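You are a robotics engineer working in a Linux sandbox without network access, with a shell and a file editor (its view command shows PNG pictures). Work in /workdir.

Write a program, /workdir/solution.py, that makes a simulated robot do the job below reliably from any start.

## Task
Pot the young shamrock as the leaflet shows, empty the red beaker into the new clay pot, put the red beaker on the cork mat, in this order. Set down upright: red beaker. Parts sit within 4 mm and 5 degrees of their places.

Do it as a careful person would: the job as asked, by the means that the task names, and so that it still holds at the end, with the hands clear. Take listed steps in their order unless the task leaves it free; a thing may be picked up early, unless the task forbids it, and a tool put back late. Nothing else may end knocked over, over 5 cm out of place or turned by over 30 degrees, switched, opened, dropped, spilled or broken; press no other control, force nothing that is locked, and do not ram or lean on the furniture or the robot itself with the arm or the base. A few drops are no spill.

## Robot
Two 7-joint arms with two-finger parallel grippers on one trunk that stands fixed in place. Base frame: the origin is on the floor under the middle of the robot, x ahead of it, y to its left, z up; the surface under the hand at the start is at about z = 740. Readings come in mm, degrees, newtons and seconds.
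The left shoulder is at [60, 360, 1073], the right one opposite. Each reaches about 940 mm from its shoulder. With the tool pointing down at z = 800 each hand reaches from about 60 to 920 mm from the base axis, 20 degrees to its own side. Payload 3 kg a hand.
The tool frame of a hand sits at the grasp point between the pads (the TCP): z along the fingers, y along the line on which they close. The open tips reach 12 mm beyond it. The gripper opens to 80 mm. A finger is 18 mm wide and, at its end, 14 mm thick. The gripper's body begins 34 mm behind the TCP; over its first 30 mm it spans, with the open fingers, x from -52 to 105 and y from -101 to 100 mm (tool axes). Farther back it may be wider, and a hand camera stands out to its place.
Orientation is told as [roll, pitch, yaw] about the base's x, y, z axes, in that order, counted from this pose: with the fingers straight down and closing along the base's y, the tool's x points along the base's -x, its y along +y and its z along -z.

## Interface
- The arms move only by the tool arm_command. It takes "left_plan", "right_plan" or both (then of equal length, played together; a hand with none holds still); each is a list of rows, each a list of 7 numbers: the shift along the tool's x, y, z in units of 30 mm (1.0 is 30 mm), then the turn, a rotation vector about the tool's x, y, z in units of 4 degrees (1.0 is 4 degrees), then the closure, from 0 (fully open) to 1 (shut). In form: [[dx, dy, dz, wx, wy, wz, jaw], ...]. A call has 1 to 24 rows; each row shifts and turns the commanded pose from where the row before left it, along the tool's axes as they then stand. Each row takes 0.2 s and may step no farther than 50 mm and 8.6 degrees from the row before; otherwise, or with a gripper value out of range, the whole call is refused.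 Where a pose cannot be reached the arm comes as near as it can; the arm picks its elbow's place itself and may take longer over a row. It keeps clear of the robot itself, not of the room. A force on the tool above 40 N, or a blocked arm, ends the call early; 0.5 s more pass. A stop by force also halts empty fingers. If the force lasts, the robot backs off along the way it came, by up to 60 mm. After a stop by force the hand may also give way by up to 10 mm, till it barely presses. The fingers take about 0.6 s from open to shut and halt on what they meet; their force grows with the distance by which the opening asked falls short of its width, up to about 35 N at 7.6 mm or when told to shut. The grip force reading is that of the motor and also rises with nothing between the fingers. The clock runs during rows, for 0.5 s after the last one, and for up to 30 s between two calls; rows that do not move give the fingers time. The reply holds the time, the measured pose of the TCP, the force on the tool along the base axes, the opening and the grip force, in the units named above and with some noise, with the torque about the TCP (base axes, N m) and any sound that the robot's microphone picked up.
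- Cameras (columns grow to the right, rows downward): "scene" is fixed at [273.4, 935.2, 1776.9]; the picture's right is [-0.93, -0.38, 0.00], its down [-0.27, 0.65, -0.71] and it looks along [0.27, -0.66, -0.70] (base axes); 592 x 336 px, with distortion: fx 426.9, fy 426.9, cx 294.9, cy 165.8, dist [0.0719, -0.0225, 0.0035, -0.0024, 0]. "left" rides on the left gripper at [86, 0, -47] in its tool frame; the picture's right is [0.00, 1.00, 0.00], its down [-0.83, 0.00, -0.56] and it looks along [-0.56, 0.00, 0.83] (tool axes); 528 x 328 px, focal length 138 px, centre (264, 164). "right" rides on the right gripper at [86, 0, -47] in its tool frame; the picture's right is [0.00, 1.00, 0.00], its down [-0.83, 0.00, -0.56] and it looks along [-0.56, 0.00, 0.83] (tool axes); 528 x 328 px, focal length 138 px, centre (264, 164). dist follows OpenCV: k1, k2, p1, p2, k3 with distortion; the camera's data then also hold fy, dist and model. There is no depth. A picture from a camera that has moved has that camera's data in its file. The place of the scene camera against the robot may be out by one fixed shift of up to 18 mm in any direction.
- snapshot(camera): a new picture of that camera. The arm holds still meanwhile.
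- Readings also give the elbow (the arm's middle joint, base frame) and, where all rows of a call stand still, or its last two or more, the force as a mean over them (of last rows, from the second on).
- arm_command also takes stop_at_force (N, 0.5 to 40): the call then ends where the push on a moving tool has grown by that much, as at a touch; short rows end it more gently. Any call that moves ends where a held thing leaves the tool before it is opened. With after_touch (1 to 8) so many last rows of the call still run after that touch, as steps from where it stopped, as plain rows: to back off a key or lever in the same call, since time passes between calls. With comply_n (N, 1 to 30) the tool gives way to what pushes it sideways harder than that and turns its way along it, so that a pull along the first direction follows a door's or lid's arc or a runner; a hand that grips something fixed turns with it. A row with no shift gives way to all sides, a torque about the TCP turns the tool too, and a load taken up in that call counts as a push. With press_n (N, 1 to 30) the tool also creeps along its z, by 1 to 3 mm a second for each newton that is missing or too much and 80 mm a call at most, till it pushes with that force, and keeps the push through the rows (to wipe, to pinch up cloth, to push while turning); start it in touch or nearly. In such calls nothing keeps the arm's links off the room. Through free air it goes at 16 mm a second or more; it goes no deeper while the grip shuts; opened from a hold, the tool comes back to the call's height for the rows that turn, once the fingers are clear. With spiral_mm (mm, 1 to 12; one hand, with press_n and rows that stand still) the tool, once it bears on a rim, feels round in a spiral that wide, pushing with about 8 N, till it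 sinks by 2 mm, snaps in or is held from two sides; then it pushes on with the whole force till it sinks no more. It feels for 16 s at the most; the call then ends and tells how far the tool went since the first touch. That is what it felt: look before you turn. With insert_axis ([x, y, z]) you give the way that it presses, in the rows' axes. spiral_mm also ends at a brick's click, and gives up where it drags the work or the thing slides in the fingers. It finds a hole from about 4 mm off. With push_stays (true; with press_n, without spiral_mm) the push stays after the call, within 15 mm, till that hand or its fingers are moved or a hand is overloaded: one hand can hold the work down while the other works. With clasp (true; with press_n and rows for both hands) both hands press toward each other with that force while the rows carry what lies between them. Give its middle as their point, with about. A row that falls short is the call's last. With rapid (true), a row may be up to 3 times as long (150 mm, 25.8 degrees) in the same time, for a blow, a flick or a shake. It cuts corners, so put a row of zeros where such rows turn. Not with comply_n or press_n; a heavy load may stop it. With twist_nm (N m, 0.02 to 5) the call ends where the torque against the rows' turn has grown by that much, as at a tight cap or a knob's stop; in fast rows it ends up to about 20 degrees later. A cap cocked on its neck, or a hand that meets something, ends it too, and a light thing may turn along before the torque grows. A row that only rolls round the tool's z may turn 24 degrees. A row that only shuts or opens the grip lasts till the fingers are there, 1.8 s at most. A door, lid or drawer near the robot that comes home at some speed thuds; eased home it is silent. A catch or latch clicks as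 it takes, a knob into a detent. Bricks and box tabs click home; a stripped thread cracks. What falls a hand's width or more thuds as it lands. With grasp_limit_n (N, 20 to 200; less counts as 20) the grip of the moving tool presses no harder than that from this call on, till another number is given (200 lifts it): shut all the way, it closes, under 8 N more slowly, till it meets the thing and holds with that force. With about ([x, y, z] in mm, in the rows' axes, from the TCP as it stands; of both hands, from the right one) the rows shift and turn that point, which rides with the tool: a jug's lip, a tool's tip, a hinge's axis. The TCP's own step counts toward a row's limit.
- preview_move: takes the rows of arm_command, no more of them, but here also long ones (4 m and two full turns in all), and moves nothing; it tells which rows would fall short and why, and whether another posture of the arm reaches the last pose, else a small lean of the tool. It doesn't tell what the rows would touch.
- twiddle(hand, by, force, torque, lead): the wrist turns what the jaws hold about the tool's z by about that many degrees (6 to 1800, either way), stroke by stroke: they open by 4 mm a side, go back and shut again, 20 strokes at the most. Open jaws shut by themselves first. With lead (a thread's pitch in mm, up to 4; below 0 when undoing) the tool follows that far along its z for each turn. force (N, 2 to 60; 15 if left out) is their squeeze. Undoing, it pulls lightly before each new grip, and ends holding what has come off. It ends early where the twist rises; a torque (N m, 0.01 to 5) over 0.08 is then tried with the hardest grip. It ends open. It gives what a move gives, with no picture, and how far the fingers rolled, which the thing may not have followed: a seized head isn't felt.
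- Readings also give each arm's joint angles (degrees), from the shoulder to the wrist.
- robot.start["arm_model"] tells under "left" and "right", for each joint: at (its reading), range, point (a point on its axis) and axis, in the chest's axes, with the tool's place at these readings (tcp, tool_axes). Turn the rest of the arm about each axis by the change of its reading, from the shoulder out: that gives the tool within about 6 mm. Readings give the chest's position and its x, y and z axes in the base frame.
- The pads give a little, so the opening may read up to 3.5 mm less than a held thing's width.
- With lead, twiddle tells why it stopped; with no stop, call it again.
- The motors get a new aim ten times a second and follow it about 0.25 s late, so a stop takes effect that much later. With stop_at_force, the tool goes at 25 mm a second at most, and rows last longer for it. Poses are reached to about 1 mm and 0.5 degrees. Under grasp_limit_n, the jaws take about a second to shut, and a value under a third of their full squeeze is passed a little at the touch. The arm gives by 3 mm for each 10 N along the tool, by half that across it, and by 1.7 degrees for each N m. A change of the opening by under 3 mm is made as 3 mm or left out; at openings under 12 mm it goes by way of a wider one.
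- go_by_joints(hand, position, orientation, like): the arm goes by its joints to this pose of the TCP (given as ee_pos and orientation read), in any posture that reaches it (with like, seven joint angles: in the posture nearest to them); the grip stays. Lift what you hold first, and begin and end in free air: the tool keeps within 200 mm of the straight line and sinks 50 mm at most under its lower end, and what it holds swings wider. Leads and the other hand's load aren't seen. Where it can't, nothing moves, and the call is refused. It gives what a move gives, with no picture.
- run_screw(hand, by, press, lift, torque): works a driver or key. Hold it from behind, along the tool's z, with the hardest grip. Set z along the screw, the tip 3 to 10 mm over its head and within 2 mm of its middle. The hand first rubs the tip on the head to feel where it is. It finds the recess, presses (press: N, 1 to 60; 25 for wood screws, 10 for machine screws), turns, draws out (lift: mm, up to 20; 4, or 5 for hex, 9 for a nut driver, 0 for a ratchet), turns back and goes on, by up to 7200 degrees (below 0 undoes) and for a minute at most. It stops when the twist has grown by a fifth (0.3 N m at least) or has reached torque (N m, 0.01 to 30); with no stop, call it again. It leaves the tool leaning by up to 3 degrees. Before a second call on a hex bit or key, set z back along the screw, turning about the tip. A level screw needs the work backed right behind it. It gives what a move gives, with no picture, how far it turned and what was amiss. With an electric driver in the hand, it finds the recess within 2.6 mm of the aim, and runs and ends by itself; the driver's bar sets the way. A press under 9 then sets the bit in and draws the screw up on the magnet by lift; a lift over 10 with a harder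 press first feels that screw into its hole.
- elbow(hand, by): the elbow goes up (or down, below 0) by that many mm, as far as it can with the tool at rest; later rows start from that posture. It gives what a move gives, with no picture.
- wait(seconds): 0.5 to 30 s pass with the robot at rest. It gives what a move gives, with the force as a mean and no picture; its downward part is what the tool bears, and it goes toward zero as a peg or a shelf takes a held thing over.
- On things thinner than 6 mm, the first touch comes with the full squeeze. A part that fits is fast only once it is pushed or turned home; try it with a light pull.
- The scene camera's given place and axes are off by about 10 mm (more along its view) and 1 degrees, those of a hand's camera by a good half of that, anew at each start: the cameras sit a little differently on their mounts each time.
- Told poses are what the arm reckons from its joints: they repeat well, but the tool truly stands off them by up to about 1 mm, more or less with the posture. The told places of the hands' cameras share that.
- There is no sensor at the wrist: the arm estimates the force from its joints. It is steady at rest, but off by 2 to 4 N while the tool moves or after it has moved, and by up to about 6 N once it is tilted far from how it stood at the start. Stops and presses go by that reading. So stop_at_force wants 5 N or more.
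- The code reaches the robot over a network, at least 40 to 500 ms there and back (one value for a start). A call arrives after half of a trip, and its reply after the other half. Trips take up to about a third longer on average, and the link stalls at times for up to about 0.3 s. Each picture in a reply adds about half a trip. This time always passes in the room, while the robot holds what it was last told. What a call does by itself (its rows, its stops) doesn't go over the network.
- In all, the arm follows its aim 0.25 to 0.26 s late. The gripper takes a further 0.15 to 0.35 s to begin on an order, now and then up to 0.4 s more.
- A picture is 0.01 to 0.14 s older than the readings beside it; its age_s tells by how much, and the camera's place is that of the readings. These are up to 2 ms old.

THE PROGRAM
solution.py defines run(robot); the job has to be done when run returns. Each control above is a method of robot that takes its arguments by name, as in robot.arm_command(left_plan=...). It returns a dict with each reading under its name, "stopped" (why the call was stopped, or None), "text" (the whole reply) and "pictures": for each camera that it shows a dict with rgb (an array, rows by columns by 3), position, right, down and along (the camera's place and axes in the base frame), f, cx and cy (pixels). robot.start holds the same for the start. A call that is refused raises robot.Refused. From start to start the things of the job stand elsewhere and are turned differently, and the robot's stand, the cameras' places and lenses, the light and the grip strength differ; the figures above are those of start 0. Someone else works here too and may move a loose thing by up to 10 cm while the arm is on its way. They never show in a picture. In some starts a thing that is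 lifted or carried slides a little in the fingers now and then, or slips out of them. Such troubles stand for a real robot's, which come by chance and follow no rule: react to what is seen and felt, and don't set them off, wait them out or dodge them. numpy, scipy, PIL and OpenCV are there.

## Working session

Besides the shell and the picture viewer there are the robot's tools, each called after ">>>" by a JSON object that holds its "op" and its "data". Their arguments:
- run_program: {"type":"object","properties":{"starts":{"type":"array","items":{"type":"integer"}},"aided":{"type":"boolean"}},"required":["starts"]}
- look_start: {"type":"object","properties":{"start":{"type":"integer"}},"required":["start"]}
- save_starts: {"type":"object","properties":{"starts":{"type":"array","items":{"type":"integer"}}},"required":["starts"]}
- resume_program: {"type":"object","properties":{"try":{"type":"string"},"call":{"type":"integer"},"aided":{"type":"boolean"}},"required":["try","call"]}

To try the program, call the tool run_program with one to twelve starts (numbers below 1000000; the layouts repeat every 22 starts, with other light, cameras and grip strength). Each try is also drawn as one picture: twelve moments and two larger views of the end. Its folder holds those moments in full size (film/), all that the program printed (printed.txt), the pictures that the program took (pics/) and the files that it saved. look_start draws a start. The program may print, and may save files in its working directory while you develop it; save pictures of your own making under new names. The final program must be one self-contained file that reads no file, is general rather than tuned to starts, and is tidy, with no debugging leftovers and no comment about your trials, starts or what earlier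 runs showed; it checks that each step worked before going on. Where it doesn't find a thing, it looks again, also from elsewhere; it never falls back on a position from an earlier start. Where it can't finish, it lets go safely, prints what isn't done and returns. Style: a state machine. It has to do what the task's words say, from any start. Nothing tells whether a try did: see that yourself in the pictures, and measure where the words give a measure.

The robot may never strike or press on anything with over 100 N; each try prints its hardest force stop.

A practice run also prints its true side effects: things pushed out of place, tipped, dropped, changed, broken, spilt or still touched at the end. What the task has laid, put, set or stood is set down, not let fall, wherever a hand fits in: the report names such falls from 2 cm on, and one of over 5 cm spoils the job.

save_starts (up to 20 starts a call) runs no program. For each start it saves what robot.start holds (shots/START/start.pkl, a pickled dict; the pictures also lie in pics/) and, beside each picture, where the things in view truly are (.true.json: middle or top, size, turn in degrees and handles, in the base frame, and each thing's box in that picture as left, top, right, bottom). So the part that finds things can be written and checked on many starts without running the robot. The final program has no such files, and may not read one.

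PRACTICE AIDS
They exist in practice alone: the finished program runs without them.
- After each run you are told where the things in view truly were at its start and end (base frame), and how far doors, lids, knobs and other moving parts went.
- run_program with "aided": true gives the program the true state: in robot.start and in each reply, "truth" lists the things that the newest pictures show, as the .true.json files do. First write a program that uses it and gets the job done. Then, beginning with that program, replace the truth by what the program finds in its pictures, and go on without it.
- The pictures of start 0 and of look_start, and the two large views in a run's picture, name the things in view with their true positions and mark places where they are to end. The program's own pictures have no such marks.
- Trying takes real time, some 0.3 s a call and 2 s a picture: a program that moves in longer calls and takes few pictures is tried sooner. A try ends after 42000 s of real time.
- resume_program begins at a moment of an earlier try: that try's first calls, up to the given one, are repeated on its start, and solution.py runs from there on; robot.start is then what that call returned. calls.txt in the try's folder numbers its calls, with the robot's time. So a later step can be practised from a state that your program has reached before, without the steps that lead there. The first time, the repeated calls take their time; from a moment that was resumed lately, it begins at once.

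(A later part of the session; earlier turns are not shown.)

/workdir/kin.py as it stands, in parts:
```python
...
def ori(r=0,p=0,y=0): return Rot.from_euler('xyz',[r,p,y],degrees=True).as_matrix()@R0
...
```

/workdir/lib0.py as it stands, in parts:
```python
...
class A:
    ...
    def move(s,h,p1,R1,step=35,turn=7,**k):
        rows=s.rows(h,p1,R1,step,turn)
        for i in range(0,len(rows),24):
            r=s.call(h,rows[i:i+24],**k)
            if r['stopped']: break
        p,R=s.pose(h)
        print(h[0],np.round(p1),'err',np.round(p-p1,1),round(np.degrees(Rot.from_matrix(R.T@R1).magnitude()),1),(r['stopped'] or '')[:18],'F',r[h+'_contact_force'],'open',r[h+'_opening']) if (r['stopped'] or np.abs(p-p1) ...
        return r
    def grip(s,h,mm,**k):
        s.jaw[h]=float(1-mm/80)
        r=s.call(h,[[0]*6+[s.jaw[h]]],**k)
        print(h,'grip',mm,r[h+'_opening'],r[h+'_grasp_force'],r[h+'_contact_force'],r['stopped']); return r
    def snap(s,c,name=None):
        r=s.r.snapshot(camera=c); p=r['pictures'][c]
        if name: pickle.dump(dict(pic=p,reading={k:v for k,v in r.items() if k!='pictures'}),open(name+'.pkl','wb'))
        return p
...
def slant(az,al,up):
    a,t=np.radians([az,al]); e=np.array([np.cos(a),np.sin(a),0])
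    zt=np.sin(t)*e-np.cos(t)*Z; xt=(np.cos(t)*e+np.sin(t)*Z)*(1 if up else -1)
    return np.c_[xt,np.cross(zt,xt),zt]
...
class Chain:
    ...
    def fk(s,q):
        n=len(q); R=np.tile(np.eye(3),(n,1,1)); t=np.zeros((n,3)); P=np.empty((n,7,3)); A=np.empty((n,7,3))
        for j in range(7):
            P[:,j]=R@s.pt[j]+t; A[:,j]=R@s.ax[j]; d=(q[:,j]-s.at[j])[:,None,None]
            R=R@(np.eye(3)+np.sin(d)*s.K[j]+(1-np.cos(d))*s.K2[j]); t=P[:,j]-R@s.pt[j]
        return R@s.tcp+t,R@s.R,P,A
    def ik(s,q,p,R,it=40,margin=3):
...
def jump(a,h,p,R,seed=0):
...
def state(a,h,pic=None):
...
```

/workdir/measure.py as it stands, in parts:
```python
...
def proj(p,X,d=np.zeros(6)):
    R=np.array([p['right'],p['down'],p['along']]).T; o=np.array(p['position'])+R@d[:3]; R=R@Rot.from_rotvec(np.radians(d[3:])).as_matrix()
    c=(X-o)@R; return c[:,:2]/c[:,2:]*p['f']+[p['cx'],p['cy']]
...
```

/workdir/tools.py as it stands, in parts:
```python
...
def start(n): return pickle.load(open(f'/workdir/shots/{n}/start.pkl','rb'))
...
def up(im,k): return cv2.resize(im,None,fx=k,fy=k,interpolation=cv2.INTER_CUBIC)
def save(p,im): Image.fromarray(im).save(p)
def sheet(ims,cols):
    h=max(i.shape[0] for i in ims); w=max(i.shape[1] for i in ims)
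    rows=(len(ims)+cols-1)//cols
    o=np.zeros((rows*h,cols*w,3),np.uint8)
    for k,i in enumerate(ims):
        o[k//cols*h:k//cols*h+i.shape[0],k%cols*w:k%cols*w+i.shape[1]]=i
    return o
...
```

>>> {"op": "run_program", "data": {"starts": [4], "aided": true}}

```text
start 4: the program crashed; ended at 26 s after 19 calls; force stops 0; side effects: none; picture: runs/012_start4/film.png
truly, at the start (base frame, mm): wooden pot stand middle [677.0, 42.0, 750.0], turned -63.0 degrees; yellow name label middle [623.0, -138.0, 769.0], turned -99.0 degrees; glazed saucer middle [651.0, 270.0, 753.0], turned -168.0 degrees; new clay pot middle [854.0, 396.0, 783.0], turned 87.0 degrees; drainage disc middle [583.0, 439.0, 746.0], turned -116.0 degrees; coir disc middle [717.0, 411.0, 747.0], turned 50.0 degrees; young shamrock middle [745.0, -314.0, 763.0], turned 125.0 degrees; red beaker middle [787.0, -162.0, 810.0], turned 85.0 degrees; cork mat top [589.0, -290.0, 745.0], turned -87.0 degrees; first young leaf tuft middle [722.0, -296.0, 830.0], turned to 0.0 degrees (shut -45.0, open 60.0); second young leaf tuft middle [723.0, -330.0, 834.0], turned to 0.0 degrees (shut -45.0, open 60.0); fifth young leaf tuft middle [754.0, -288.0, 834.0], turned to 0.0 degrees (shut -45.0, open 60.0); third young leaf tuft middle [754.0, -338.0, 838.0], turned to 0.0 degrees (shut -45.0, open 60.0); fourth young leaf tuft middle [772.0, -314.0, 836.0], turned to 0.0 degrees (shut -45.0, open 60.0); little label block middle [623.0, -138.0, 750.0], turned -99.0 degrees; cork mat middle [589.0, -290.0, 743.0], turned -87.0 degrees
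truly, at the end (base frame, mm): wooden pot stand middle [677.0, 42.0, 750.0], turned -63.0 degrees; yellow name label middle [623.0, -138.0, 769.0], turned -99.0 degrees; glazed saucer middle [651.0, 270.0, 753.0], turned -168.0 degrees; new clay pot middle [854.0, 396.0, 783.0], turned 87.0 degrees; drainage disc middle [583.0, 439.0, 746.0], turned -116.0 degrees; coir disc middle [717.0, 411.0, 747.0], turned 50.0 degrees; young shamrock middle [745.0, -314.0, 763.0], turned 125.0 degrees; red beaker middle [787.0, -162.0, 810.0], turned 85.0 degrees; cork mat top [589.0, -290.0, 745.0], turned -87.0 degrees; little label block middle [623.0, -138.0, 750.0], turned -99.0 degrees; first young leaf tuft middle [722.0, -296.0, 830.0], turned to 0.0 degrees (shut -45.0, open 60.0); fifth young leaf tuft middle [754.0, -288.0, 834.0], turned to 0.0 degrees (shut -45.0, open 60.0); cork mat middle [589.0, -290.0, 743.0], turned -87.0 degrees; second young leaf tuft middle [723.0, -330.0, 834.0], turned to 0.0 degrees (shut -45.0, open 60.0); fourth young leaf tuft middle [772.0, -314.0, 836.0], turned to 0.0 degrees (shut -45.0, open 60.0)
truly, parts that move: first young leaf tuft turns from -45 (shut) to 60 (open) degrees: 0 at the start, 0 to 0 on the way, 0 at the end; second young leaf tuft turns from -45 (shut) to 60 (open) degrees: 0 at the start, 0 to 0 on the way, 0 at the end; fifth young leaf tuft turns from -45 (shut) to 60 (open) degrees: 0 at the start, 0 to 0 on the way, 0 at the end; third young leaf tuft turns from -45 (shut) to 60 (open) degrees: 0 at the start, 0 to 0 on the way, 0 at the end; fourth young leaf tuft turns from -45 (shut) to 60 (open) degrees: 0 at the start, 0 to 0 on the way, 0 at the end
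[ 2.22034976e-16 -9.99956634e-01 -2.44052343e-04]
jump [  21.   -0.    0.  123.   68.   56. -110.] 0.0
r [ 560 -200 1000] err [-1.3 62.9 -0.1] 79.9  F [0.4, -0.8, 2.2] open 79.9
jump [-12. -22.   0. 137.   0.  65. -12.] 0.0
jump [ -67.   28.   65.  145. -161.   48.  -29.] 64.1
Traceback (most recent call last):
  File "solution.py", line 126, in run
    jump(a,h,[600,-330,900],slant(0,70,1))
    ~~~~^^^^^^^^^^^^^^^^^^^^^^^^^^^^^^^^^^
  File "solution.py", line 103, in jump
    goj(a,h,p,R,[float(x) for x in np.degrees(Q[k])])
    ~~~^^^^^^^^^^^^^^^^^^^^^^^^^^^^^^^^^^^^^^^^^^^^^^
  File "solution.py", line 69, in goj
    a.last=a.r.go_by_joints(hand=h,position=[float(x) for x in p],orientation=[float(x) for x in e],**k)
           ~~~~~~~~~~~~~~~~^^^^^^^^^^^^^^^^^^^^^^^^^^^^^^^^^^^^^^^^^^^^^^^^^^^^^^^^^^^^^^^^^^^^^^^^^^^^^
Refused: it found no way there; nothing moved
```

```bash
cd /workdir; cat > /tmp/v.py <<'E'
import sys; sys.path.insert(0,'/workdir')
from tools import *
from measure import proj
from kin import ori
ims=[]
for i in (0,2,4,6):
    d=pickle.load(open(f'runs/012_start4/g{i}.pkl','rb')); p=d['pic']; r=d['reading']
    P=np.array(r['right_ee_pos']); R=ori(*r['right_orientation']); print(P,r['right_orientation'],p['position'])
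    k=4
    im=up(np.clip((p['rgb']/255.)**0.7*255,0,255).astype(np.uint8),k).copy()
    ax=0 if i in (0,4) else 1
    for x in range(-120,121,20):
        for dd in range(-20,261,20):
            v=np.zeros(3); v[ax]=x; v[2]=-dd
            u=proj(p,(P+R@v)[None])[0]; cv2.circle(im,(int(u[0]*k),int(u[1]*k)),3 if x%100==0 and dd%100==0 else 1,(255,0,0),-1)
    ims.append(im[100*k:290*k,170*k:360*k][::-1,::-1])
save('tmp/a.png',sheet(ims,2))
E
python3 /tmp/v.py
```

```text
Traceback (most recent call last):
  File "/tmp/v.py", line 8, in <module>
    P=np.array(r['right_ee_pos']); R=ori(*r['right_orientation']); print(P,r['right_orientation'],p['position'])
               ~^^^^^^^^^^^^^^^^
KeyError: 'right_ee_pos'
```

View /workdir/tmp/a.png

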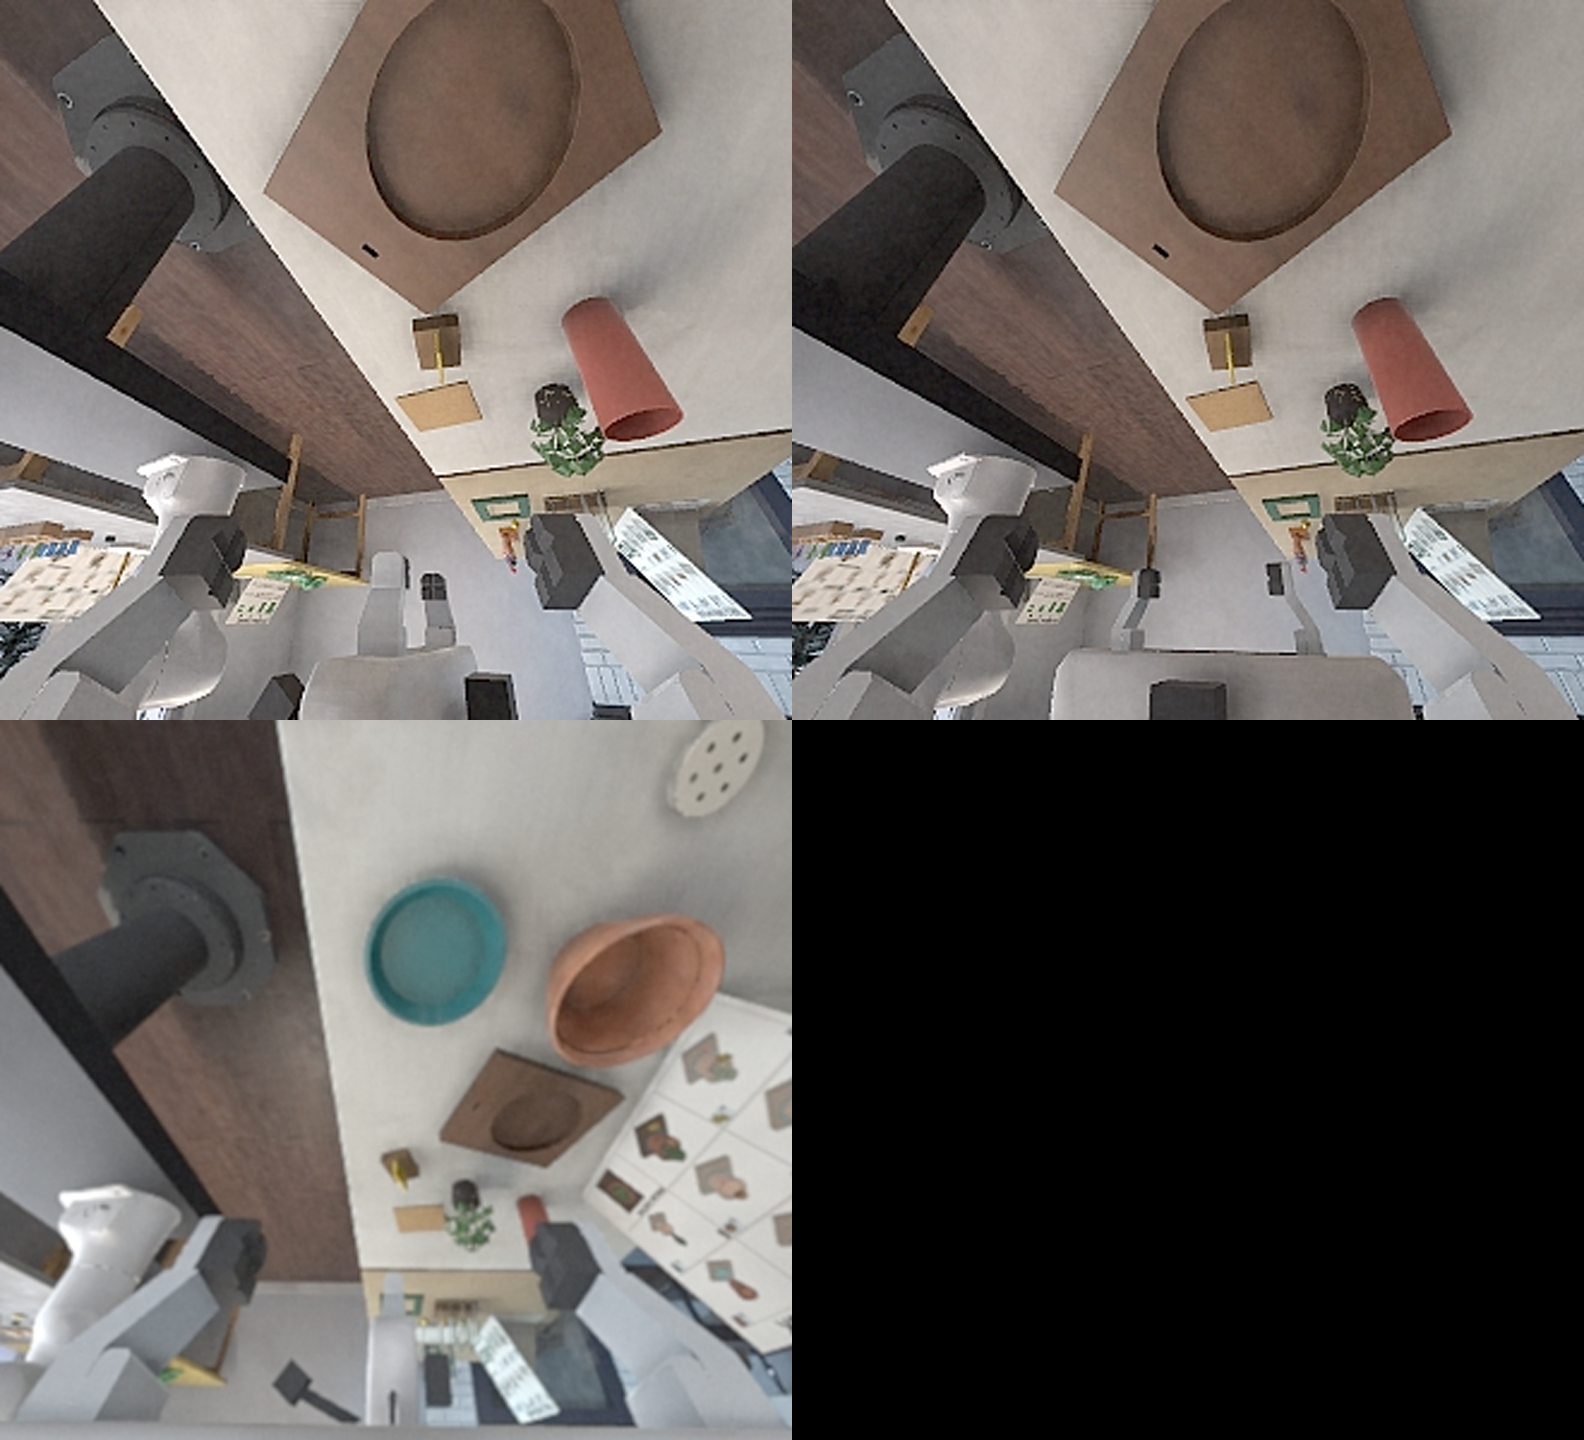

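```bash
cd /workdir; python3 -c "
import pickle
d=pickle.load(open('runs/012_start4/g0.pkl','rb')); print({k:(v if k!='truth' else 0) for k,v in d['reading'].items()}); print({k:v for k,v in d['pic'].items() if k!='rgb'})"
sed -i "s/P=np.array(r\['right_ee_pos'\]); R=ori(\*r\['right_orientation'\]); print.*/P=np.array([560,-130,1000.]); R=ori(0,0,(0,45,90,135,180,-45,-90)[i])/" /tmp/v.py; python3 /tmp/v.py
```

```text
{'stopped': None, 'text': 'taken', 'taken': '', 'truth': 0}
{'position': array([ 558.5,  131.4, 1059.2]), 'right': array([1.    , 0.0026, 0.0022]), 'down': array([-0.0022, -0.0027,  1.    ]), 'along': array([ 0.0026, -1.    , -0.0026]), 'f': 138.4, 'cx': 264.0, 'cy': 164.0, 'age_s': 0.044}
```

View /workdir/tmp/a.png

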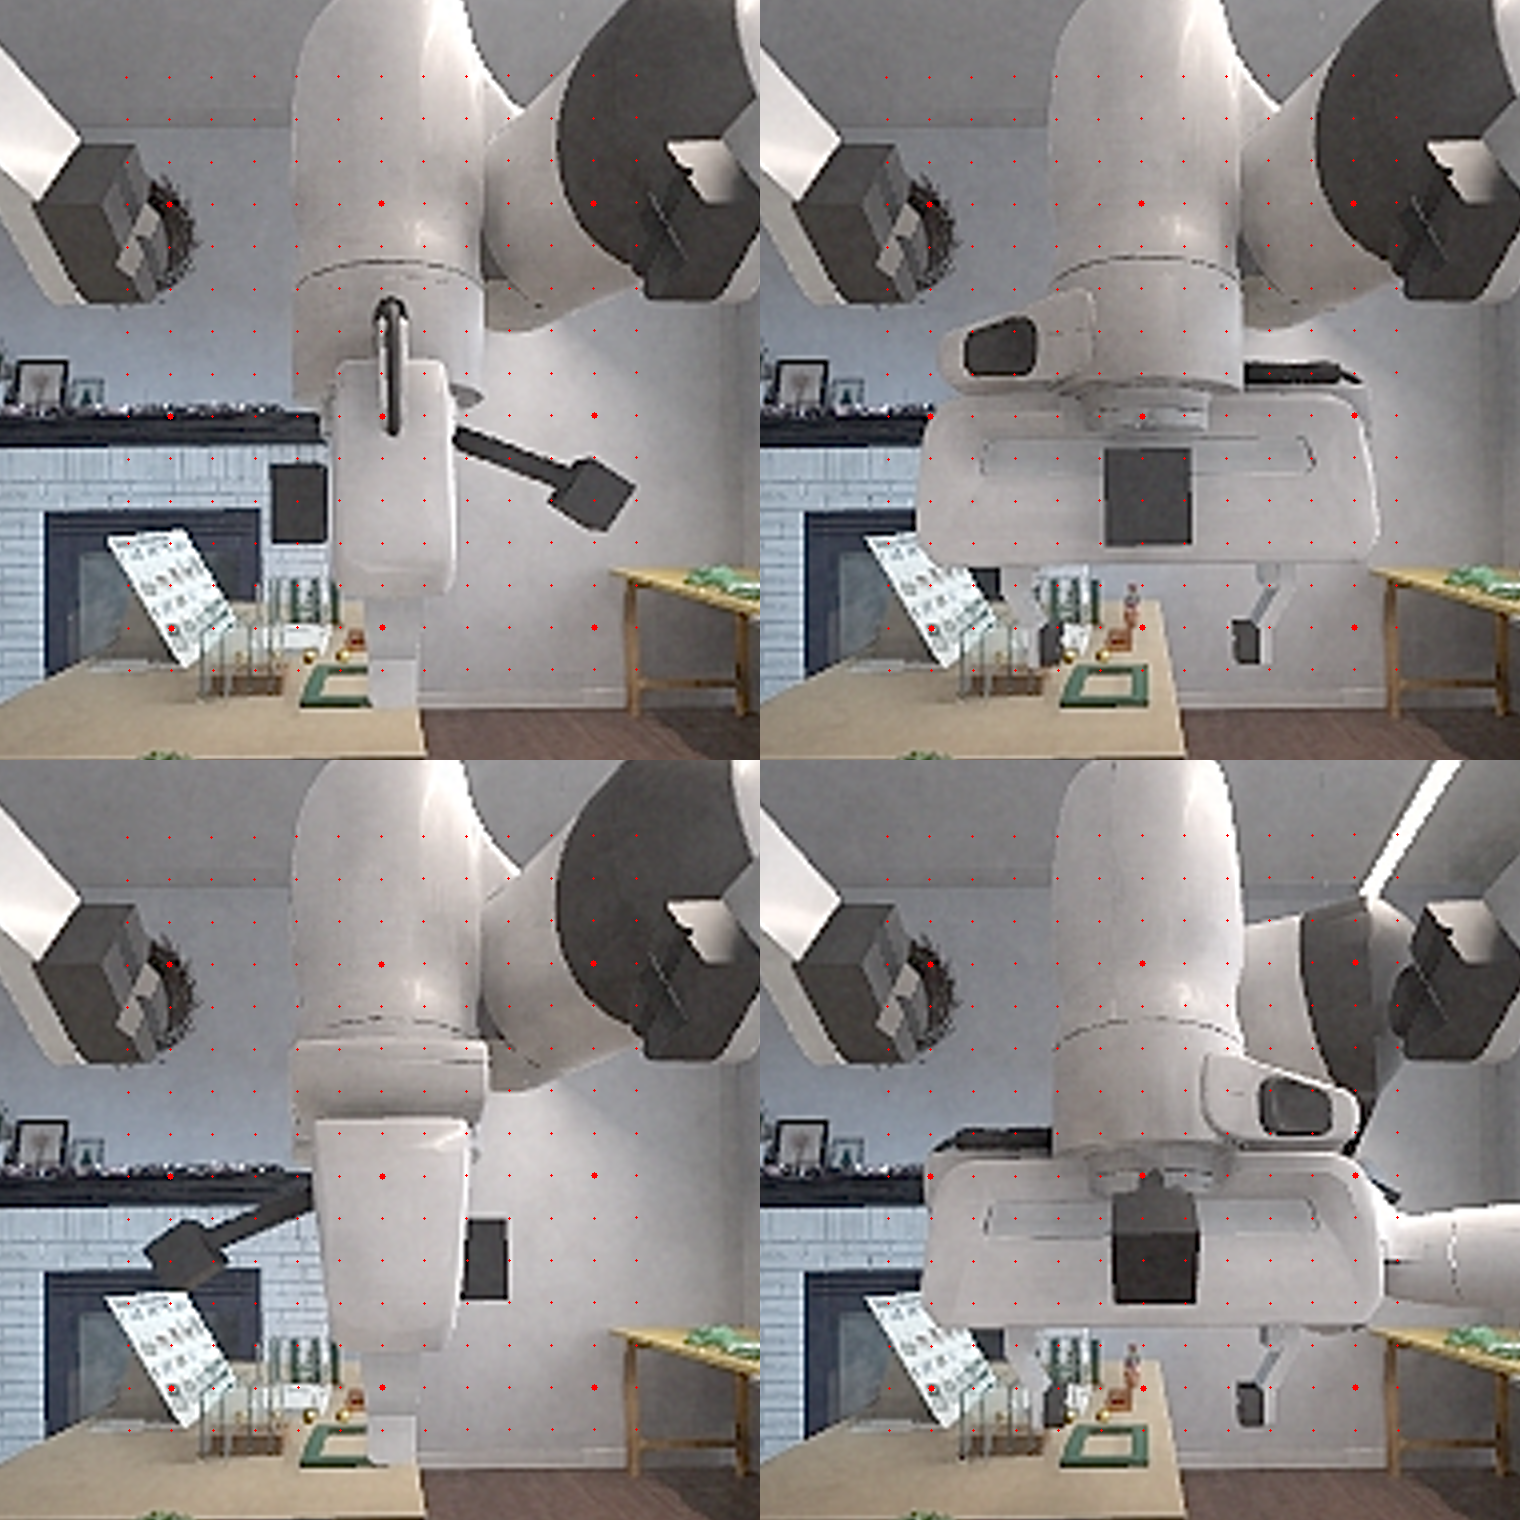

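```bash
cd /workdir
cat > /tmp/r.py <<'E'
import sys; sys.path.insert(0,'/workdir')
from lib0 import *
from tools import start,truth
st=start(4); c=Chain(st['arm_model']['right'],st['chest position'],st['chest axes'])
rng=np.random.default_rng(0)
for name,P in (('plant',[745,-314,782]),('pot',[691,49,845]),('near',[600,-350,782]),('far',[900,-300,782]),('potfar',[830,-100,845])):
  print(name)
  for az in range(-120,151,15):
    Q=rng.uniform(c.lo,c.hi,(300,7)); Q[:,:4]=np.radians([10,30,0,100])+rng.normal(0,.5,(300,4))
    Q,e=c.ik(Q,np.array(P,float),slant(az,67,1),80); Pj=c.fk(Q)[2]
    m=np.minimum(Q-c.lo,c.hi-Q); m[:,5]=np.minimum(m[:,5],np.abs(Q[:,5]))
    sc=np.where((e<1)&(Pj[:,3,2]>950),np.degrees(m.min(1)),-1); k=sc.argmax()
    if sc[k]>0: print('  ',az,round(sc[k]),np.round(np.degrees(Q[k])),'wrist',np.round(Pj[k,4]),'elbow',np.round(Pj[k,3]))
E
python3 /tmp/r.py
```

```text
plant
   -105 14 [ 22.  85.  -9.  33. -44. 104. -51.] wrist [ 722. -133.  913.] elbow [ 364. -253. 1019.]
   -90 33 [ 20.  66.  -1.  67. -60.  87. -44.] wrist [ 684. -148.  921.] elbow [ 365. -254. 1124.]
   -75 41 [ 19.  58.  -1.  83. -72.  74. -41.] wrist [ 647. -170.  924.] elbow [ 356. -262. 1171.]
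   -60 47 [ 16.  52.  -0.  94. -88.  63. -37.] wrist [ 618. -199.  928.] elbow [ 348. -277. 1202.]
   -45 51 [  12.   48.    1.  102. -106.   55.  -32.] wrist [ 598. -233.  932.] elbow [ 343. -296. 1223.]
   -30 41 [  22.   47.  -13.  105. -123.   41.  -20.] wrist [ 593. -261.  939.] elbow [ 331. -272. 1232.]
   -15 17 [  35.   50.  -29.  105. -147.   32.    4.] wrist [ 596. -267.  944.] elbow [ 320. -229. 1221.]
   15 3 [-13.  45.  15. 107. 161.  37.  -2.] wrist [ 595. -357.  944.] elbow [ 338. -403. 1238.]
   30 31 [-27.  50.  28. 105. 133.  32.   5.] wrist [ 606. -385.  943.] elbow [ 336. -455. 1220.]
   45 49 [ -6.  47.   3. 104. 115.  49.  27.] wrist [ 603. -399.  935.] elbow [ 345. -388. 1230.]
   60 49 [-7. 50. -1. 99. 97. 59. 34.] wrist [ 621. -430.  930.] elbow [ 352. -395. 1214.]
   75 44 [-10.  55.   1.  89.  80.  68.  39.] wrist [ 649. -458.  926.] elbow [ 361. -411. 1188.]
   90 37 [-12.  62.   1.  76.  66.  80.  42.] wrist [ 686. -479.  923.] elbow [ 371. -422. 1150.]
   105 26 [-12.  73.   2.  55.  54.  94.  46.] wrist [ 727. -491.  919.] elbow [ 379. -426. 1089.]
pot
   -60 22 [ 49.  77.  -4.  39. -58.  93. -60.] wrist [538. 161. 967.] elbow [ 279. -118. 1062.]
   -45 38 [ 47.  61.  -1.  68. -70.  76. -53.] wrist [521. 119. 975.] elbow [ 278. -131. 1155.]
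   -30 46 [ 44.  53.  -0.  83. -84.  63. -49.] wrist [512.  76. 979.] elbow [ 277. -150. 1198.]
   -15 51 [  40.   48.    1.   92. -101.   51.  -44.] wrist [515.  33. 984.] elbow [ 281. -172. 1223.]
   0 42 [  33.   45.    5.   96. -122.   42.  -38.] wrist [528.  -5. 990.] elbow [ 292. -199. 1237.]
   15 21 [  46.   46.  -13.   94. -143.   27.  -16.] wrist [ 545.  -15. 1004.] elbow [ 270. -171. 1237.]
   45 10 [ 42.  45. -11.  96. 154.  31.  25.] wrist [552. -37. 999.] elbow [ 278. -184. 1240.]
   60 36 [ 29.  45.   1.  96. 128.  36.  32.] wrist [570. -68. 995.] elbow [ 306. -223. 1239.]
   75 51 [ 35.  47. -11.  94. 112.  51.  43.] wrist [590. -95. 985.] elbow [ 303. -208. 1229.]
   90 48 [23. 51. -0. 87. 90. 58. 47.] wrist [ 627. -118.  981.] elbow [ 333. -243. 1209.]
   105 42 [20. 57.  1. 75. 75. 70. 51.] wrist [ 669. -132.  976.] elbow [ 351. -253. 1174.]
   120 30 [18. 69.  2. 54. 63. 86. 56.] wrist [ 714. -136.  971.] elbow [ 367. -257. 1111.]
near
   -120 44 [ 17.  55.  -1.  86. -39.  96. -26.] wrist [ 646. -192.  935.] elbow [ 354. -273. 1185.]
   -105 49 [ 19.  50.  -1.  98. -50.  86. -27.] wrist [ 602. -185.  935.] elbow [ 339. -267. 1214.]
   -90 54 [ 20.  45.  -1. 108. -63.  77. -26.] wrist [ 561. -190.  935.] elbow [ 325. -267. 1240.]
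   -75 57 [  2.  42.  17. 117. -86.  79. -23.] wrist [ 526. -205.  938.] elbow [ 329. -326. 1255.]
   -60 49 [ 30.  38. -14. 125. -90.  57. -20.] wrist [ 495. -228.  939.] elbow [ 291. -248. 1274.]
   -45 44 [  43.   38.  -28.  130. -107.   46.  -10.] wrist [ 478. -250.  943.] elbow [ 273. -217. 1276.]
   -30 35 [  59.   46.  -45.  131. -129.   35.   11.] wrist [ 473. -257.  942.] elbow [ 248. -160. 1250.]
   -15 11 [  53.   42.  -40.  135. -153.   45.   20.] wrist [ 455. -280.  939.] elbow [ 258. -187. 1266.]
   15 7 [-51.  42.  41. 136. 157.  46. -22.] wrist [ 455. -423.  938.] elbow [ 264. -528. 1265.]
   30 31 [-55.  45.  44. 132. 133.  37. -12.] wrist [ 473. -445.  942.] elbow [ 257. -547. 1254.]
   45 44 [-41.  38.  29. 130. 110.  45.   8.] wrist [ 480. -452.  943.] elbow [ 277. -495. 1276.]
   60 48 [-36.  39.  22. 126.  90.  52.  19.] wrist [ 497. -473.  940.] elbow [ 287. -486. 1271.]
   75 56 [  5.  43. -23. 118.  90.  81.  22.] wrist [ 527. -495.  938.] elbow [ 332. -367. 1254.]
   90 55 [-17.  44.   1. 110.  65.  76.  26.] wrist [ 561. -510.  935.] elbow [ 326. -443. 1243.]
   105 50 [-17.  49.   1.  99.  52.  85.  27.] wrist [ 603. -515.  935.] elbow [ 340. -444. 1218.]
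   120 45 [-15.  54.   1.  88.  41.  94.  27.] wrist [ 646. -508.  935.] elbow [ 355. -438. 1189.]
   135 39 [-13.  60.   2.  76.  31. 104.  24.] wrist [ 687. -488.  937.] elbow [ 368. -426. 1157.]
   150 33 [ -9.  66.   1.  64.  21. 113.  19.] wrist [ 723. -454.  939.] elbow [ 379. -408. 1124.]
far
   -45 25 [ 11.  74.   1.  55. -92.  50. -58.] wrist [ 725. -231.  906.] elbow [ 381. -299. 1081.]
   -30 30 [   6.   69.    2.   63. -111.   37.  -50.] wrist [ 720. -274.  915.] elbow [ 382. -322. 1109.]
   -15 28 [  -3.   69.   11.   64. -136.   28.  -44.] wrist [ 724. -316.  921.] elbow [ 384. -359. 1113.]
   0 3 [  24.   87.  -41.   65.   -0.  -30. -135.] wrist [ 685. -362.  805.] elbow [ 373. -279. 1029.]
   15 17 [  4.  69.   1.  59. 147.  17.  26.] wrist [ 736. -304.  935.] elbow [ 384. -335. 1107.]
   30 31 [  5.  68.  -4.  64. 123.  31.  46.] wrist [ 724. -329.  919.] elbow [ 383. -337. 1114.]
   45 28 [ -0.  71.  -1.  60. 102.  43.  54.] wrist [ 729. -370.  910.] elbow [ 385. -362. 1100.]
   60 20 [-5. 79.  1. 46. 83. 56. 62.] wrist [ 745. -412.  901.] elbow [ 385. -386. 1054.]
potfar
   -45 34 [ 29.  65.  -1.  61. -79.  64. -59.] wrist [654. -31. 967.] elbow [ 341. -203. 1130.]
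   -30 41 [ 25.  58.   1.  74. -95.  50. -54.] wrist [647. -76. 974.] elbow [ 341. -226. 1170.]
   -15 43 [  12.   56.   15.   80. -119.   44.  -50.] wrist [ 650. -122.  978.] elbow [ 355. -277. 1186.]
   0 27 [  14.   54.    6.   79. -136.   27.  -38.] wrist [ 667. -154.  990.] elbow [ 352. -276. 1191.]
   30 15 [ 23.  55.  -5.  77. 149.  22.  29.] wrist [ 670. -143.  997.] elbow [ 343. -247. 1189.]
   45 36 [ 27.  55. -14.  81. 128.  37.  47.] wrist [ 667. -173.  981.] elbow [ 340. -240. 1189.]
   60 43 [ 14.  56.  -1.  77. 103.  44.  51.] wrist [ 687. -212.  977.] elbow [ 360. -288. 1181.]
   75 38 [10. 61.  0. 69. 86. 57. 56.] wrist [ 715. -247.  971.] elbow [ 372. -307. 1153.]
   90 27 [ 6. 72.  2. 49. 72. 72. 63.] wrist [ 752. -275.  963.] elbow [ 384. -322. 1091.]
```

```bash
cd /workdir; cat lib0.py > solution.py; cat >> solution.py <<'E'
def run(robot):
    a=A(robot); h='right'
    jump(a,h,[650,-420,950],slant(60,70,1))
    for al,h0,dz in ((76,0,12),(70,6,10),(67,10,9),(65,12,9),(60,14,9),(60,18,9),(55,20,9)):
        c,yaw,_,T0=state(a,h); az=60; e=np.array([np.cos(np.radians(az)),np.sin(np.radians(az)),0]); R=slant(az,al,1)
        tip=lambda D,up=0:np.r_[c[:2],786-dz+up]-e*D-R[:,2]*12
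        def st(tag):
            c1,y1,t1,T=state(a,h); print('   ',tag,c1-c,y1-yaw,t1,np.round(T,1),a.last[h+'_opening'],a.last[h+'_grasp_force'])
        print('==',al,h0,dz,yaw)
        a.move(h,tip(60,15),R); a.move(h,tip(h0),R,step=10); st('in')
        a.grip(h,0,grasp_limit_n=20); st('gripped')
        a.move(h,tip(h0,40),R); st('up'); a.snap(h,'held%d_%d'%(al,h0))
        a.move(h,tip(h0+60,50),R); a.move(h,tip(h0,40),R); a.last=robot.wait(seconds=10); st('10s')
        a.move(h,tip(h0,17),R,step=10); st('down')
        a.grip(h,66); st('open'); a.grip(h,80)
        a.move(h,tip(60,15),R)
E
```

```text
(no output)
```

>>> {"op": "run_program", "data": {"starts": [4], "aided": true}}

```text
start 4: the program ran to its end; ended at 184 s after 134 calls; force stops 5, the hardest at 48 N; side effects: rp shamrock broken; gh frame was pushed out of place; rp leaves1 is still touched; rp leaves4 is still touched; rp leaves5 is still touched; picture: runs/013_start4/film.png
truly, at the start (base frame, mm): wooden pot stand middle [677.0, 42.0, 750.0], turned -63.0 degrees; yellow name label middle [623.0, -138.0, 769.0], turned -99.0 degrees; glazed saucer middle [651.0, 270.0, 753.0], turned -168.0 degrees; new clay pot middle [854.0, 396.0, 783.0], turned 87.0 degrees; drainage disc middle [583.0, 439.0, 746.0], turned -116.0 degrees; coir disc middle [717.0, 411.0, 747.0], turned 50.0 degrees; young shamrock middle [745.0, -314.0, 763.0], turned 125.0 degrees; red beaker middle [787.0, -162.0, 810.0], turned 85.0 degrees; cork mat top [589.0, -290.0, 745.0], turned -87.0 degrees; first young leaf tuft middle [722.0, -296.0, 830.0], turned to 0.0 degrees (shut -45.0, open 60.0); second young leaf tuft middle [723.0, -330.0, 834.0], turned to 0.0 degrees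 (shut -45.0, open 60.0); fifth young leaf tuft middle [754.0, -288.0, 834.0], turned to 0.0 degrees (shut -45.0, open 60.0); third young leaf tuft middle [754.0, -338.0, 838.0], turned to 0.0 degrees (shut -45.0, open 60.0); fourth young leaf tuft middle [772.0, -314.0, 836.0], turned to 0.0 degrees (shut -45.0, open 60.0); little label block middle [623.0, -138.0, 750.0], turned -99.0 degrees; cork mat middle [589.0, -290.0, 743.0], turned -87.0 degrees
truly, at the end (base frame, mm): wooden pot stand middle [677.0, 42.0, 750.0], turned -63.0 degrees; yellow name label middle [623.0, -138.0, 769.0], turned -99.0 degrees; glazed saucer middle [651.0, 270.0, 753.0], turned -168.0 degrees; new clay pot middle [854.0, 396.0, 783.0], turned 87.0 degrees; drainage disc middle [583.0, 439.0, 746.0], turned -116.0 degrees; coir disc middle [717.0, 411.0, 747.0], turned 50.0 degrees; young shamrock middle [505.0, -988.0, 770.0], turned 120.0 degrees; red beaker middle [787.0, -162.0, 810.0], turned 85.0 degrees; cork mat top [589.0, -290.0, 745.0], turned -87.0 degrees; fifth young leaf tuft middle [560.0, -935.0, 774.0], turned to -8.2 degrees (shut -45.0, open 60.0); first young leaf tuft middle [566.0, -952.0, 787.0], turned to -17.4 degrees (shut -45.0, open 60.0); fourth young leaf tuft middle [571.0, -955.0, 777.0], turned to -37.6 degrees (shut -45.0, open 60.0); third young leaf tuft middle [576.0, -955.0, 765.0], turned to -19.4 degrees (shut -45.0, open 60.0); top frame middle [561.0, -949.0, 745.0], turned -59.0 degrees; second young leaf tuft middle [579.0, -974.0, 783.0], turned to -2.4 degrees (shut -45.0, open 60.0); short pane middle [756.0, -870.0, 804.0], turned -90.0 degrees
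truly, parts that move: first young leaf tuft turns from -45 (shut) to 60 (open) degrees: 0 at the start, -28.6 to 0.2 on the way, -17.4 at the end; second young leaf tuft turns from -45 (shut) to 60 (open) degrees: 0 at the start, -32.3 to 0 on the way, -2.4 at the end; fifth young leaf tuft turns from -45 (shut) to 60 (open) degrees: 0 at the start, -38.2 to 9.6 on the way, -8.2 at the end; third young leaf tuft turns from -45 (shut) to 60 (open) degrees: 0 at the start, -40.7 to 0.4 on the way, -19.4 at the end; fourth young leaf tuft turns from -45 (shut) to 60 (open) degrees: 0 at the start, -45 to 0.4 on the way, -37.6 at the end
.0 74 [ -3.9  -1.4  -5.7 -19.9  -2.4] 11.1 0.1
    10s [ -14. -112.    2.] -280.0 74 [ -3.9  -1.4  -5.7 -19.9  -2.4] 0.0 7.2
    down [ -17. -126.    1.] -313.0 78 [-19.6  -1.4 -11.3 -33.4  -2. ] 0.0 6.3
right grip 66 66.4 0.2 [-1.0, -3.0, 3.3] None
    open [ -18. -129.    0.] 33.0 81 [-13.5  -2.6 -20.6 -39.9   8.2] 66.4 0.2
right grip 80 79.9 0.1 [-2.2, -2.4, 3.6] None
== 60 18 9 169.0
r [ 573. -826.  798.] err [28.  97.4  1.4] 0.4 stopped in row 4 ( F [-2.7, -0.9, 2.6] open 79.9
r [ 594. -790.  783.] err [ 7.3 31.4 15.2] 2.5 stopped in row 6 ( F [-1.1, -1.1, 2.8] open 79.9
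    in [-77. -55.   0.] -16.0 81 [-21.2  -1.4 -25.6 -40.9  -2. ] 79.9 0.0
right grip 0 0.3 0.1 [-2.0, -2.2, -1.1] None
    gripped [-78. -56.   1.] -15.0 81 [-20.6  -1.4 -23.1 -39.1 -13.7] 0.3 0.1
    up [ -53. -102.   12.] -335.0 75 [-10.9  -1.3  -8.7  -1.7  -2.2] 0.3 0.1
    10s [ -53. -132.    6.] -256.0 75 [ -6.7  -0.5 -24.2 -23.9 -38. ] 0.3 0.1
r [ 594. -790.  800.] err [ 1.  -1.3  6.9] 1.1  F [-3.3, 0.7, 17.5] open 0.8
    down [ -48. -131.    7.] -275.0 78 [ -5.1  -0.5 -26.9 -37.9 -35.1] 0.8 2.0
right grip 66 65.6 0.0 [-3.8, -3.5, 1.6] None
    open [ -49. -130.    8.] -277.0 78 [ -3.9  -0.5 -27.  -37.5 -34.4] 65.6 0.0
right grip 80 79.4 0.0 [-3.2, -4.0, 0.5] None
r [ 573. -826.  798.] err [7.2 5.5 6.4] 1.4  F [4.6, 12.0, 29.7] open 79.4
== 55 20 9 -93.0
r [ 509. -985.  799.] err [ 44.8 110.5  -6.5] 3.9  F [3.8, 0.2, 13.2] open 79.4
r [ 529. -951.  784.] err [23.6 75.8  8.6] 4.1  F [4.8, -1.3, 13.5] open 79.4
    in [-29. -61.   4.] 205.0 95 [-16.2  -2.4 -29.1 -45.   -4.1] 79.4 0.1
right grip 0 0.0 26.5 [1.8, 2.7, 15.0] None
    gripped [-30. -61.   4.] 204.0 95 [-16.3  -2.4 -29.2 -45.   -4.1] 0.0 26.5
r [ 529. -951.  824.] err [ 22.4  73.9 -31.5] 4.0  F [3.8, -2.0, 11.0] open 0.0
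    up [-31. -63.   4.] 204.0 95 [-16.3  -2.4 -29.1 -45.   -4.1] 0.0 26.7
r [  499. -1003.   834.] err [ 50.5 125.1 -41.1] 4.1  F [4.3, 0.0, 9.4] open 0.0
r [ 529. -951.  824.] err [ 19.3  72.3 -31.4] 4.1  F [4.5, 1.4, 8.9] open 0.0
    10s [-36. -64.   5.] 202.0 95 [-16.4  -2.4 -29.3 -45.   -4.1] 0.0 26.7
r [ 529. -951.  801.] err [18.7 71.8 -8.3] 4.1  F [4.2, 0.8, 10.6] open 0.0
    down [-36. -64.   5.] 202.0 96 [-16.4  -2.4 -29.2 -45.   -4.1] 0.0 26.3
right grip 66 66.2 0.1 [-0.2, -3.3, 0.0] None
    open [-39. -64.   3.] 212.0 90 [-17.2  -2.4 -20.5 -38.4  -8.2] 66.2 0.1
right grip 80 79.9 0.1 [-0.6, -3.1, 0.1] None
r [ 509. -985.  799.] err [ 39.7 105.8  -5.1] 3.7  F [-0.7, -3.0, -0.2] open 79.9
```

```bash
cd /workdir; grep -v ' grip ' runs/013_start4/printed.txt
```

```text
jump [-21.  21.  -1. 121.  84.  70.  40.] 0.0
== 76 0 12 125.0
    in [0. 0. 0.] 0.0 0 [0. 0. 0. 0. 0.] 79.9 0.0
    gripped [1. 0. 0.] 0.0 0 [ 0.  0.  0. -0.  0.] 47.5 16.3
    up [ 0.  2. 37.] 0.0 2 [ 0.  0. -0. -0.  0.] 42.7 16.3
    10s [ 2.  2. 38.] -4.0 1 [ 0.   0.   0.1 -0.  -0. ] 37.0 17.6
    down [ 1.  3. 16.] -4.0 1 [ 0.   0.   0.1 -0.  -0. ] 37.0 17.7
    open [-2. -1.  0.] -6.0 0 [  0.2 -10.2  -0.3   0.2   0.2] 66.2 0.1
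== 70 6 10 119.0
    in [0. 0. 0.] 0.0 0 [ 0.2 -0.6 -0.3  0.2  0.2] 79.9 0.0
    gripped [-1.  0.  0.] 0.0 0 [ 0.2 -0.5 -0.3  0.2  0.2] 37.0 18.1
    up [ 0. -1. 40.] 0.0 1 [ 0.1 -0.5 -0.3  0.2  0.2] 36.7 17.9
    10s [ 0. -1. 40.] 0.0 0 [ 0.1 -0.4 -0.3  0.1  0.2] 36.7 17.8
    down [ 0. -1. 18.] 0.0 0 [ 0.1 -0.4 -0.3  0.1  0.2] 36.7 17.6
    open [-3. -2.  0.] -5.0 0 [  0.2 -13.3  -0.2   0.2   0.3] 65.9 0.0
== 67 10 9 114.0
    in [0. 0. 0.] 0.0 0 [ 0.2 -0.6 -0.2  0.2  0.3] 79.9 0.0
    gripped [ 9. 18.  0.] 44.0 0 [ 0.1 -0.2  0.1  0.2  0.2] 0.0 0.0
    up [-4. -4.  6.] 47.0 25 [-0.  -9.4  0.1  0.4  0.2] 0.0 0.1
    10s [-16. -69.   1.] -281.0 73 [-2.8 -1.6 -5.7 -8.6 -2.1] 0.0 0.0
r [ 729. -335.  799.] err [2.  1.9 8.9] 0.9  F [-3.5, 2.9, 18.9] open 0.0
    down [-21. -83.  -4.] 29.0 83 [-10.2  -1.6 -26.7 -45.   -2.1] 0.0 0.1
    open [-19. -88.  -2.] 34.0 79 [-14.5  -1.6 -16.8 -33.6 -17.9] 65.6 0.0
== 65 12 9 128.0
r [ 665. -522.  797.] err [ 8.2 25.8 -0.8] 2.5 stopped in row 5 ( F [-2.1, -1.2, 1.7] open 79.7
r [ 689. -481.  782.] err [-0.5 -7.4 12.5] 3.1  F [-16.5, -8.3, 28.0] open 79.1
    in [ -25. -124.   11.] -8.0 94 [-28.6  -3.  -28.5 -44.8  -1.6] 79.1 0.0
    gripped [ -25. -125.   11.] -7.0 94 [-28.5  -2.7 -28.8 -45.   -1.6] 0.0 26.4
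r [ 689. -481.  822.] err [  0.5   7.2 -12.7] 3.7  F [-2.5, -1.3, 1.2] open 0.0
    up [ -14. -112.    0.] 22.0 78 [-17.5  -7.   -8.8 -34.   -1.4] 0.0 26.6
    10s [ -17. -112.    1.] 22.0 72 [ -3.8  -2.8   0.4 -22.8  -1.3] 0.0 26.8
r [ 689. -481.  799.] err [ 1.8 -1.8  4.5] 1.5  F [-3.2, -4.5, 10.7] open 0.0
    down [ -29. -113.    1.] 9.0 78 [-23.3  -2.3  -6.9 -32.6  -1.2] 0.0 26.6
    open [ -29. -113.    0.] 10.0 76 [-23.8  -2.3  -4.9 -31.6  -1.2] 65.9 0.1
r [ 665. -522.  797.] err [3.  7.7 4.6] 2.4  F [5.0, 6.9, 24.3] open 79.7
== 60 14 9 137.0
r [ 620. -663.  798.] err [ 34.1 110.    2.6] 5.6 stopped in row 4 ( F [-3.6, -0.5, 4.3] open 79.9
r [ 643. -623.  783.] err [ 6.1  1.7 16.6] 2.7  F [2.0, 8.5, 38.7] open 79.9
    in [ -15. -105.    0.] -201.0 85 [-19.2 -32.3 -40.7 -44.3  -2. ] 79.9 0.2
    gripped [ -11. -110.    0.] -217.0 84 [-21.3  -1.5 -37.1 -41.7  -3.3] 40.5 0.5
    up [ -14. -112.    2.] -280.0 74 [ -3.9  -1.4  -5.7 -19.9  -2.4] 11.1 0.1
    10s [ -14. -112.    2.] -280.0 74 [ -3.9  -1.4  -5.7 -19.9  -2.4] 0.0 7.2
    down [ -17. -126.    1.] -313.0 78 [-19.6  -1.4 -11.3 -33.4  -2. ] 0.0 6.3
    open [ -18. -129.    0.] 33.0 81 [-13.5  -2.6 -20.6 -39.9   8.2] 66.4 0.2
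== 60 18 9 169.0
r [ 573. -826.  798.] err [28.  97.4  1.4] 0.4 stopped in row 4 ( F [-2.7, -0.9, 2.6] open 79.9
r [ 594. -790.  783.] err [ 7.3 31.4 15.2] 2.5 stopped in row 6 ( F [-1.1, -1.1, 2.8] open 79.9
    in [-77. -55.   0.] -16.0 81 [-21.2  -1.4 -25.6 -40.9  -2. ] 79.9 0.0
    gripped [-78. -56.   1.] -15.0 81 [-20.6  -1.4 -23.1 -39.1 -13.7] 0.3 0.1
    up [ -53. -102.   12.] -335.0 75 [-10.9  -1.3  -8.7  -1.7  -2.2] 0.3 0.1
    10s [ -53. -132.    6.] -256.0 75 [ -6.7  -0.5 -24.2 -23.9 -38. ] 0.3 0.1
r [ 594. -790.  800.] err [ 1.  -1.3  6.9] 1.1  F [-3.3, 0.7, 17.5] open 0.8
    down [ -48. -131.    7.] -275.0 78 [ -5.1  -0.5 -26.9 -37.9 -35.1] 0.8 2.0
    open [ -49. -130.    8.] -277.0 78 [ -3.9  -0.5 -27.  -37.5 -34.4] 65.6 0.0
r [ 573. -826.  798.] err [7.2 5.5 6.4] 1.4  F [4.6, 12.0, 29.7] open 79.4
== 55 20 9 -93.0
r [ 509. -985.  799.] err [ 44.8 110.5  -6.5] 3.9  F [3.8, 0.2, 13.2] open 79.4
r [ 529. -951.  784.] err [23.6 75.8  8.6] 4.1  F [4.8, -1.3, 13.5] open 79.4
    in [-29. -61.   4.] 205.0 95 [-16.2  -2.4 -29.1 -45.   -4.1] 79.4 0.1
    gripped [-30. -61.   4.] 204.0 95 [-16.3  -2.4 -29.2 -45.   -4.1] 0.0 26.5
r [ 529. -951.  824.] err [ 22.4  73.9 -31.5] 4.0  F [3.8, -2.0, 11.0] open 0.0
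    up [-31. -63.   4.] 204.0 95 [-16.3  -2.4 -29.1 -45.   -4.1] 0.0 26.7
r [  499. -1003.   834.] err [ 50.5 125.1 -41.1] 4.1  F [4.3, 0.0, 9.4] open 0.0
r [ 529. -951.  824.] err [ 19.3  72.3 -31.4] 4.1  F [4.5, 1.4, 8.9] open 0.0
    10s [-36. -64.   5.] 202.0 95 [-16.4  -2.4 -29.3 -45.   -4.1] 0.0 26.7
r [ 529. -951.  801.] err [18.7 71.8 -8.3] 4.1  F [4.2, 0.8, 10.6] open 0.0
    down [-36. -64.   5.] 202.0 96 [-16.4  -2.4 -29.2 -45.   -4.1] 0.0 26.3
    open [-39. -64.   3.] 212.0 90 [-17.2  -2.4 -20.5 -38.4  -8.2] 66.2 0.1
r [ 509. -985.  799.] err [ 39.7 105.8  -5.1] 3.7  F [-0.7, -3.0, -0.2] open 79.9
```

```bash
cd /workdir; cat > /tmp/v.py <<'E'
import sys; sys.path.insert(0,'/workdir')
from tools import *
import glob
fs=sorted(glob.glob('runs/013_start4/pics/*right.png')); print(len(fs),fs[:3])
ims=[]
for i in (2,3,4,6,10,11):
    im=np.array(Image.open(fs[i]).convert('RGB')); im=np.clip((im/255.)**0.6*255,0,255).astype(np.uint8)
    ims.append(up(im[120:300,174:354][::-1,::-1],3))
save('tmp/a.png',sheet(ims,3))
E
python3 /tmp/v.py; head -30 runs/013_start4/calls.txt | cut -c1-200
```

```text
57 ['runs/013_start4/pics/000_right.png', 'runs/013_start4/pics/002_right.png', 'runs/013_start4/pics/006_right.png']
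1 2.8 s go_by_joints
2 2.9 s snapshot
3 4.5 s arm_command
4 6.6 s arm_command
5 6.7 s snapshot
6 8.8 s arm_command
7 8.9 s snapshot
8 9.9 s arm_command
9 10.0 s snapshot
10 10.1 s snapshot
11 11.1 s arm_command
12 12.1 s arm_command
13 22.7 s wait
14 22.8 s snapshot
15 24.0 s arm_command
16 24.1 s snapshot
17 25.3 s arm_command
18 25.4 s snapshot
19 26.4 s arm_command
20 27.4 s arm_command
21 27.5 s snapshot
22 28.3 s arm_command
23 30.1 s arm_command
24 30.2 s snapshot
25 32.8 s arm_command
26 32.8 s snapshot
27 33.9 s arm_command
28 34.0 s snapshot
29 34.1 s snapshot
30 35.1 s arm_command
```

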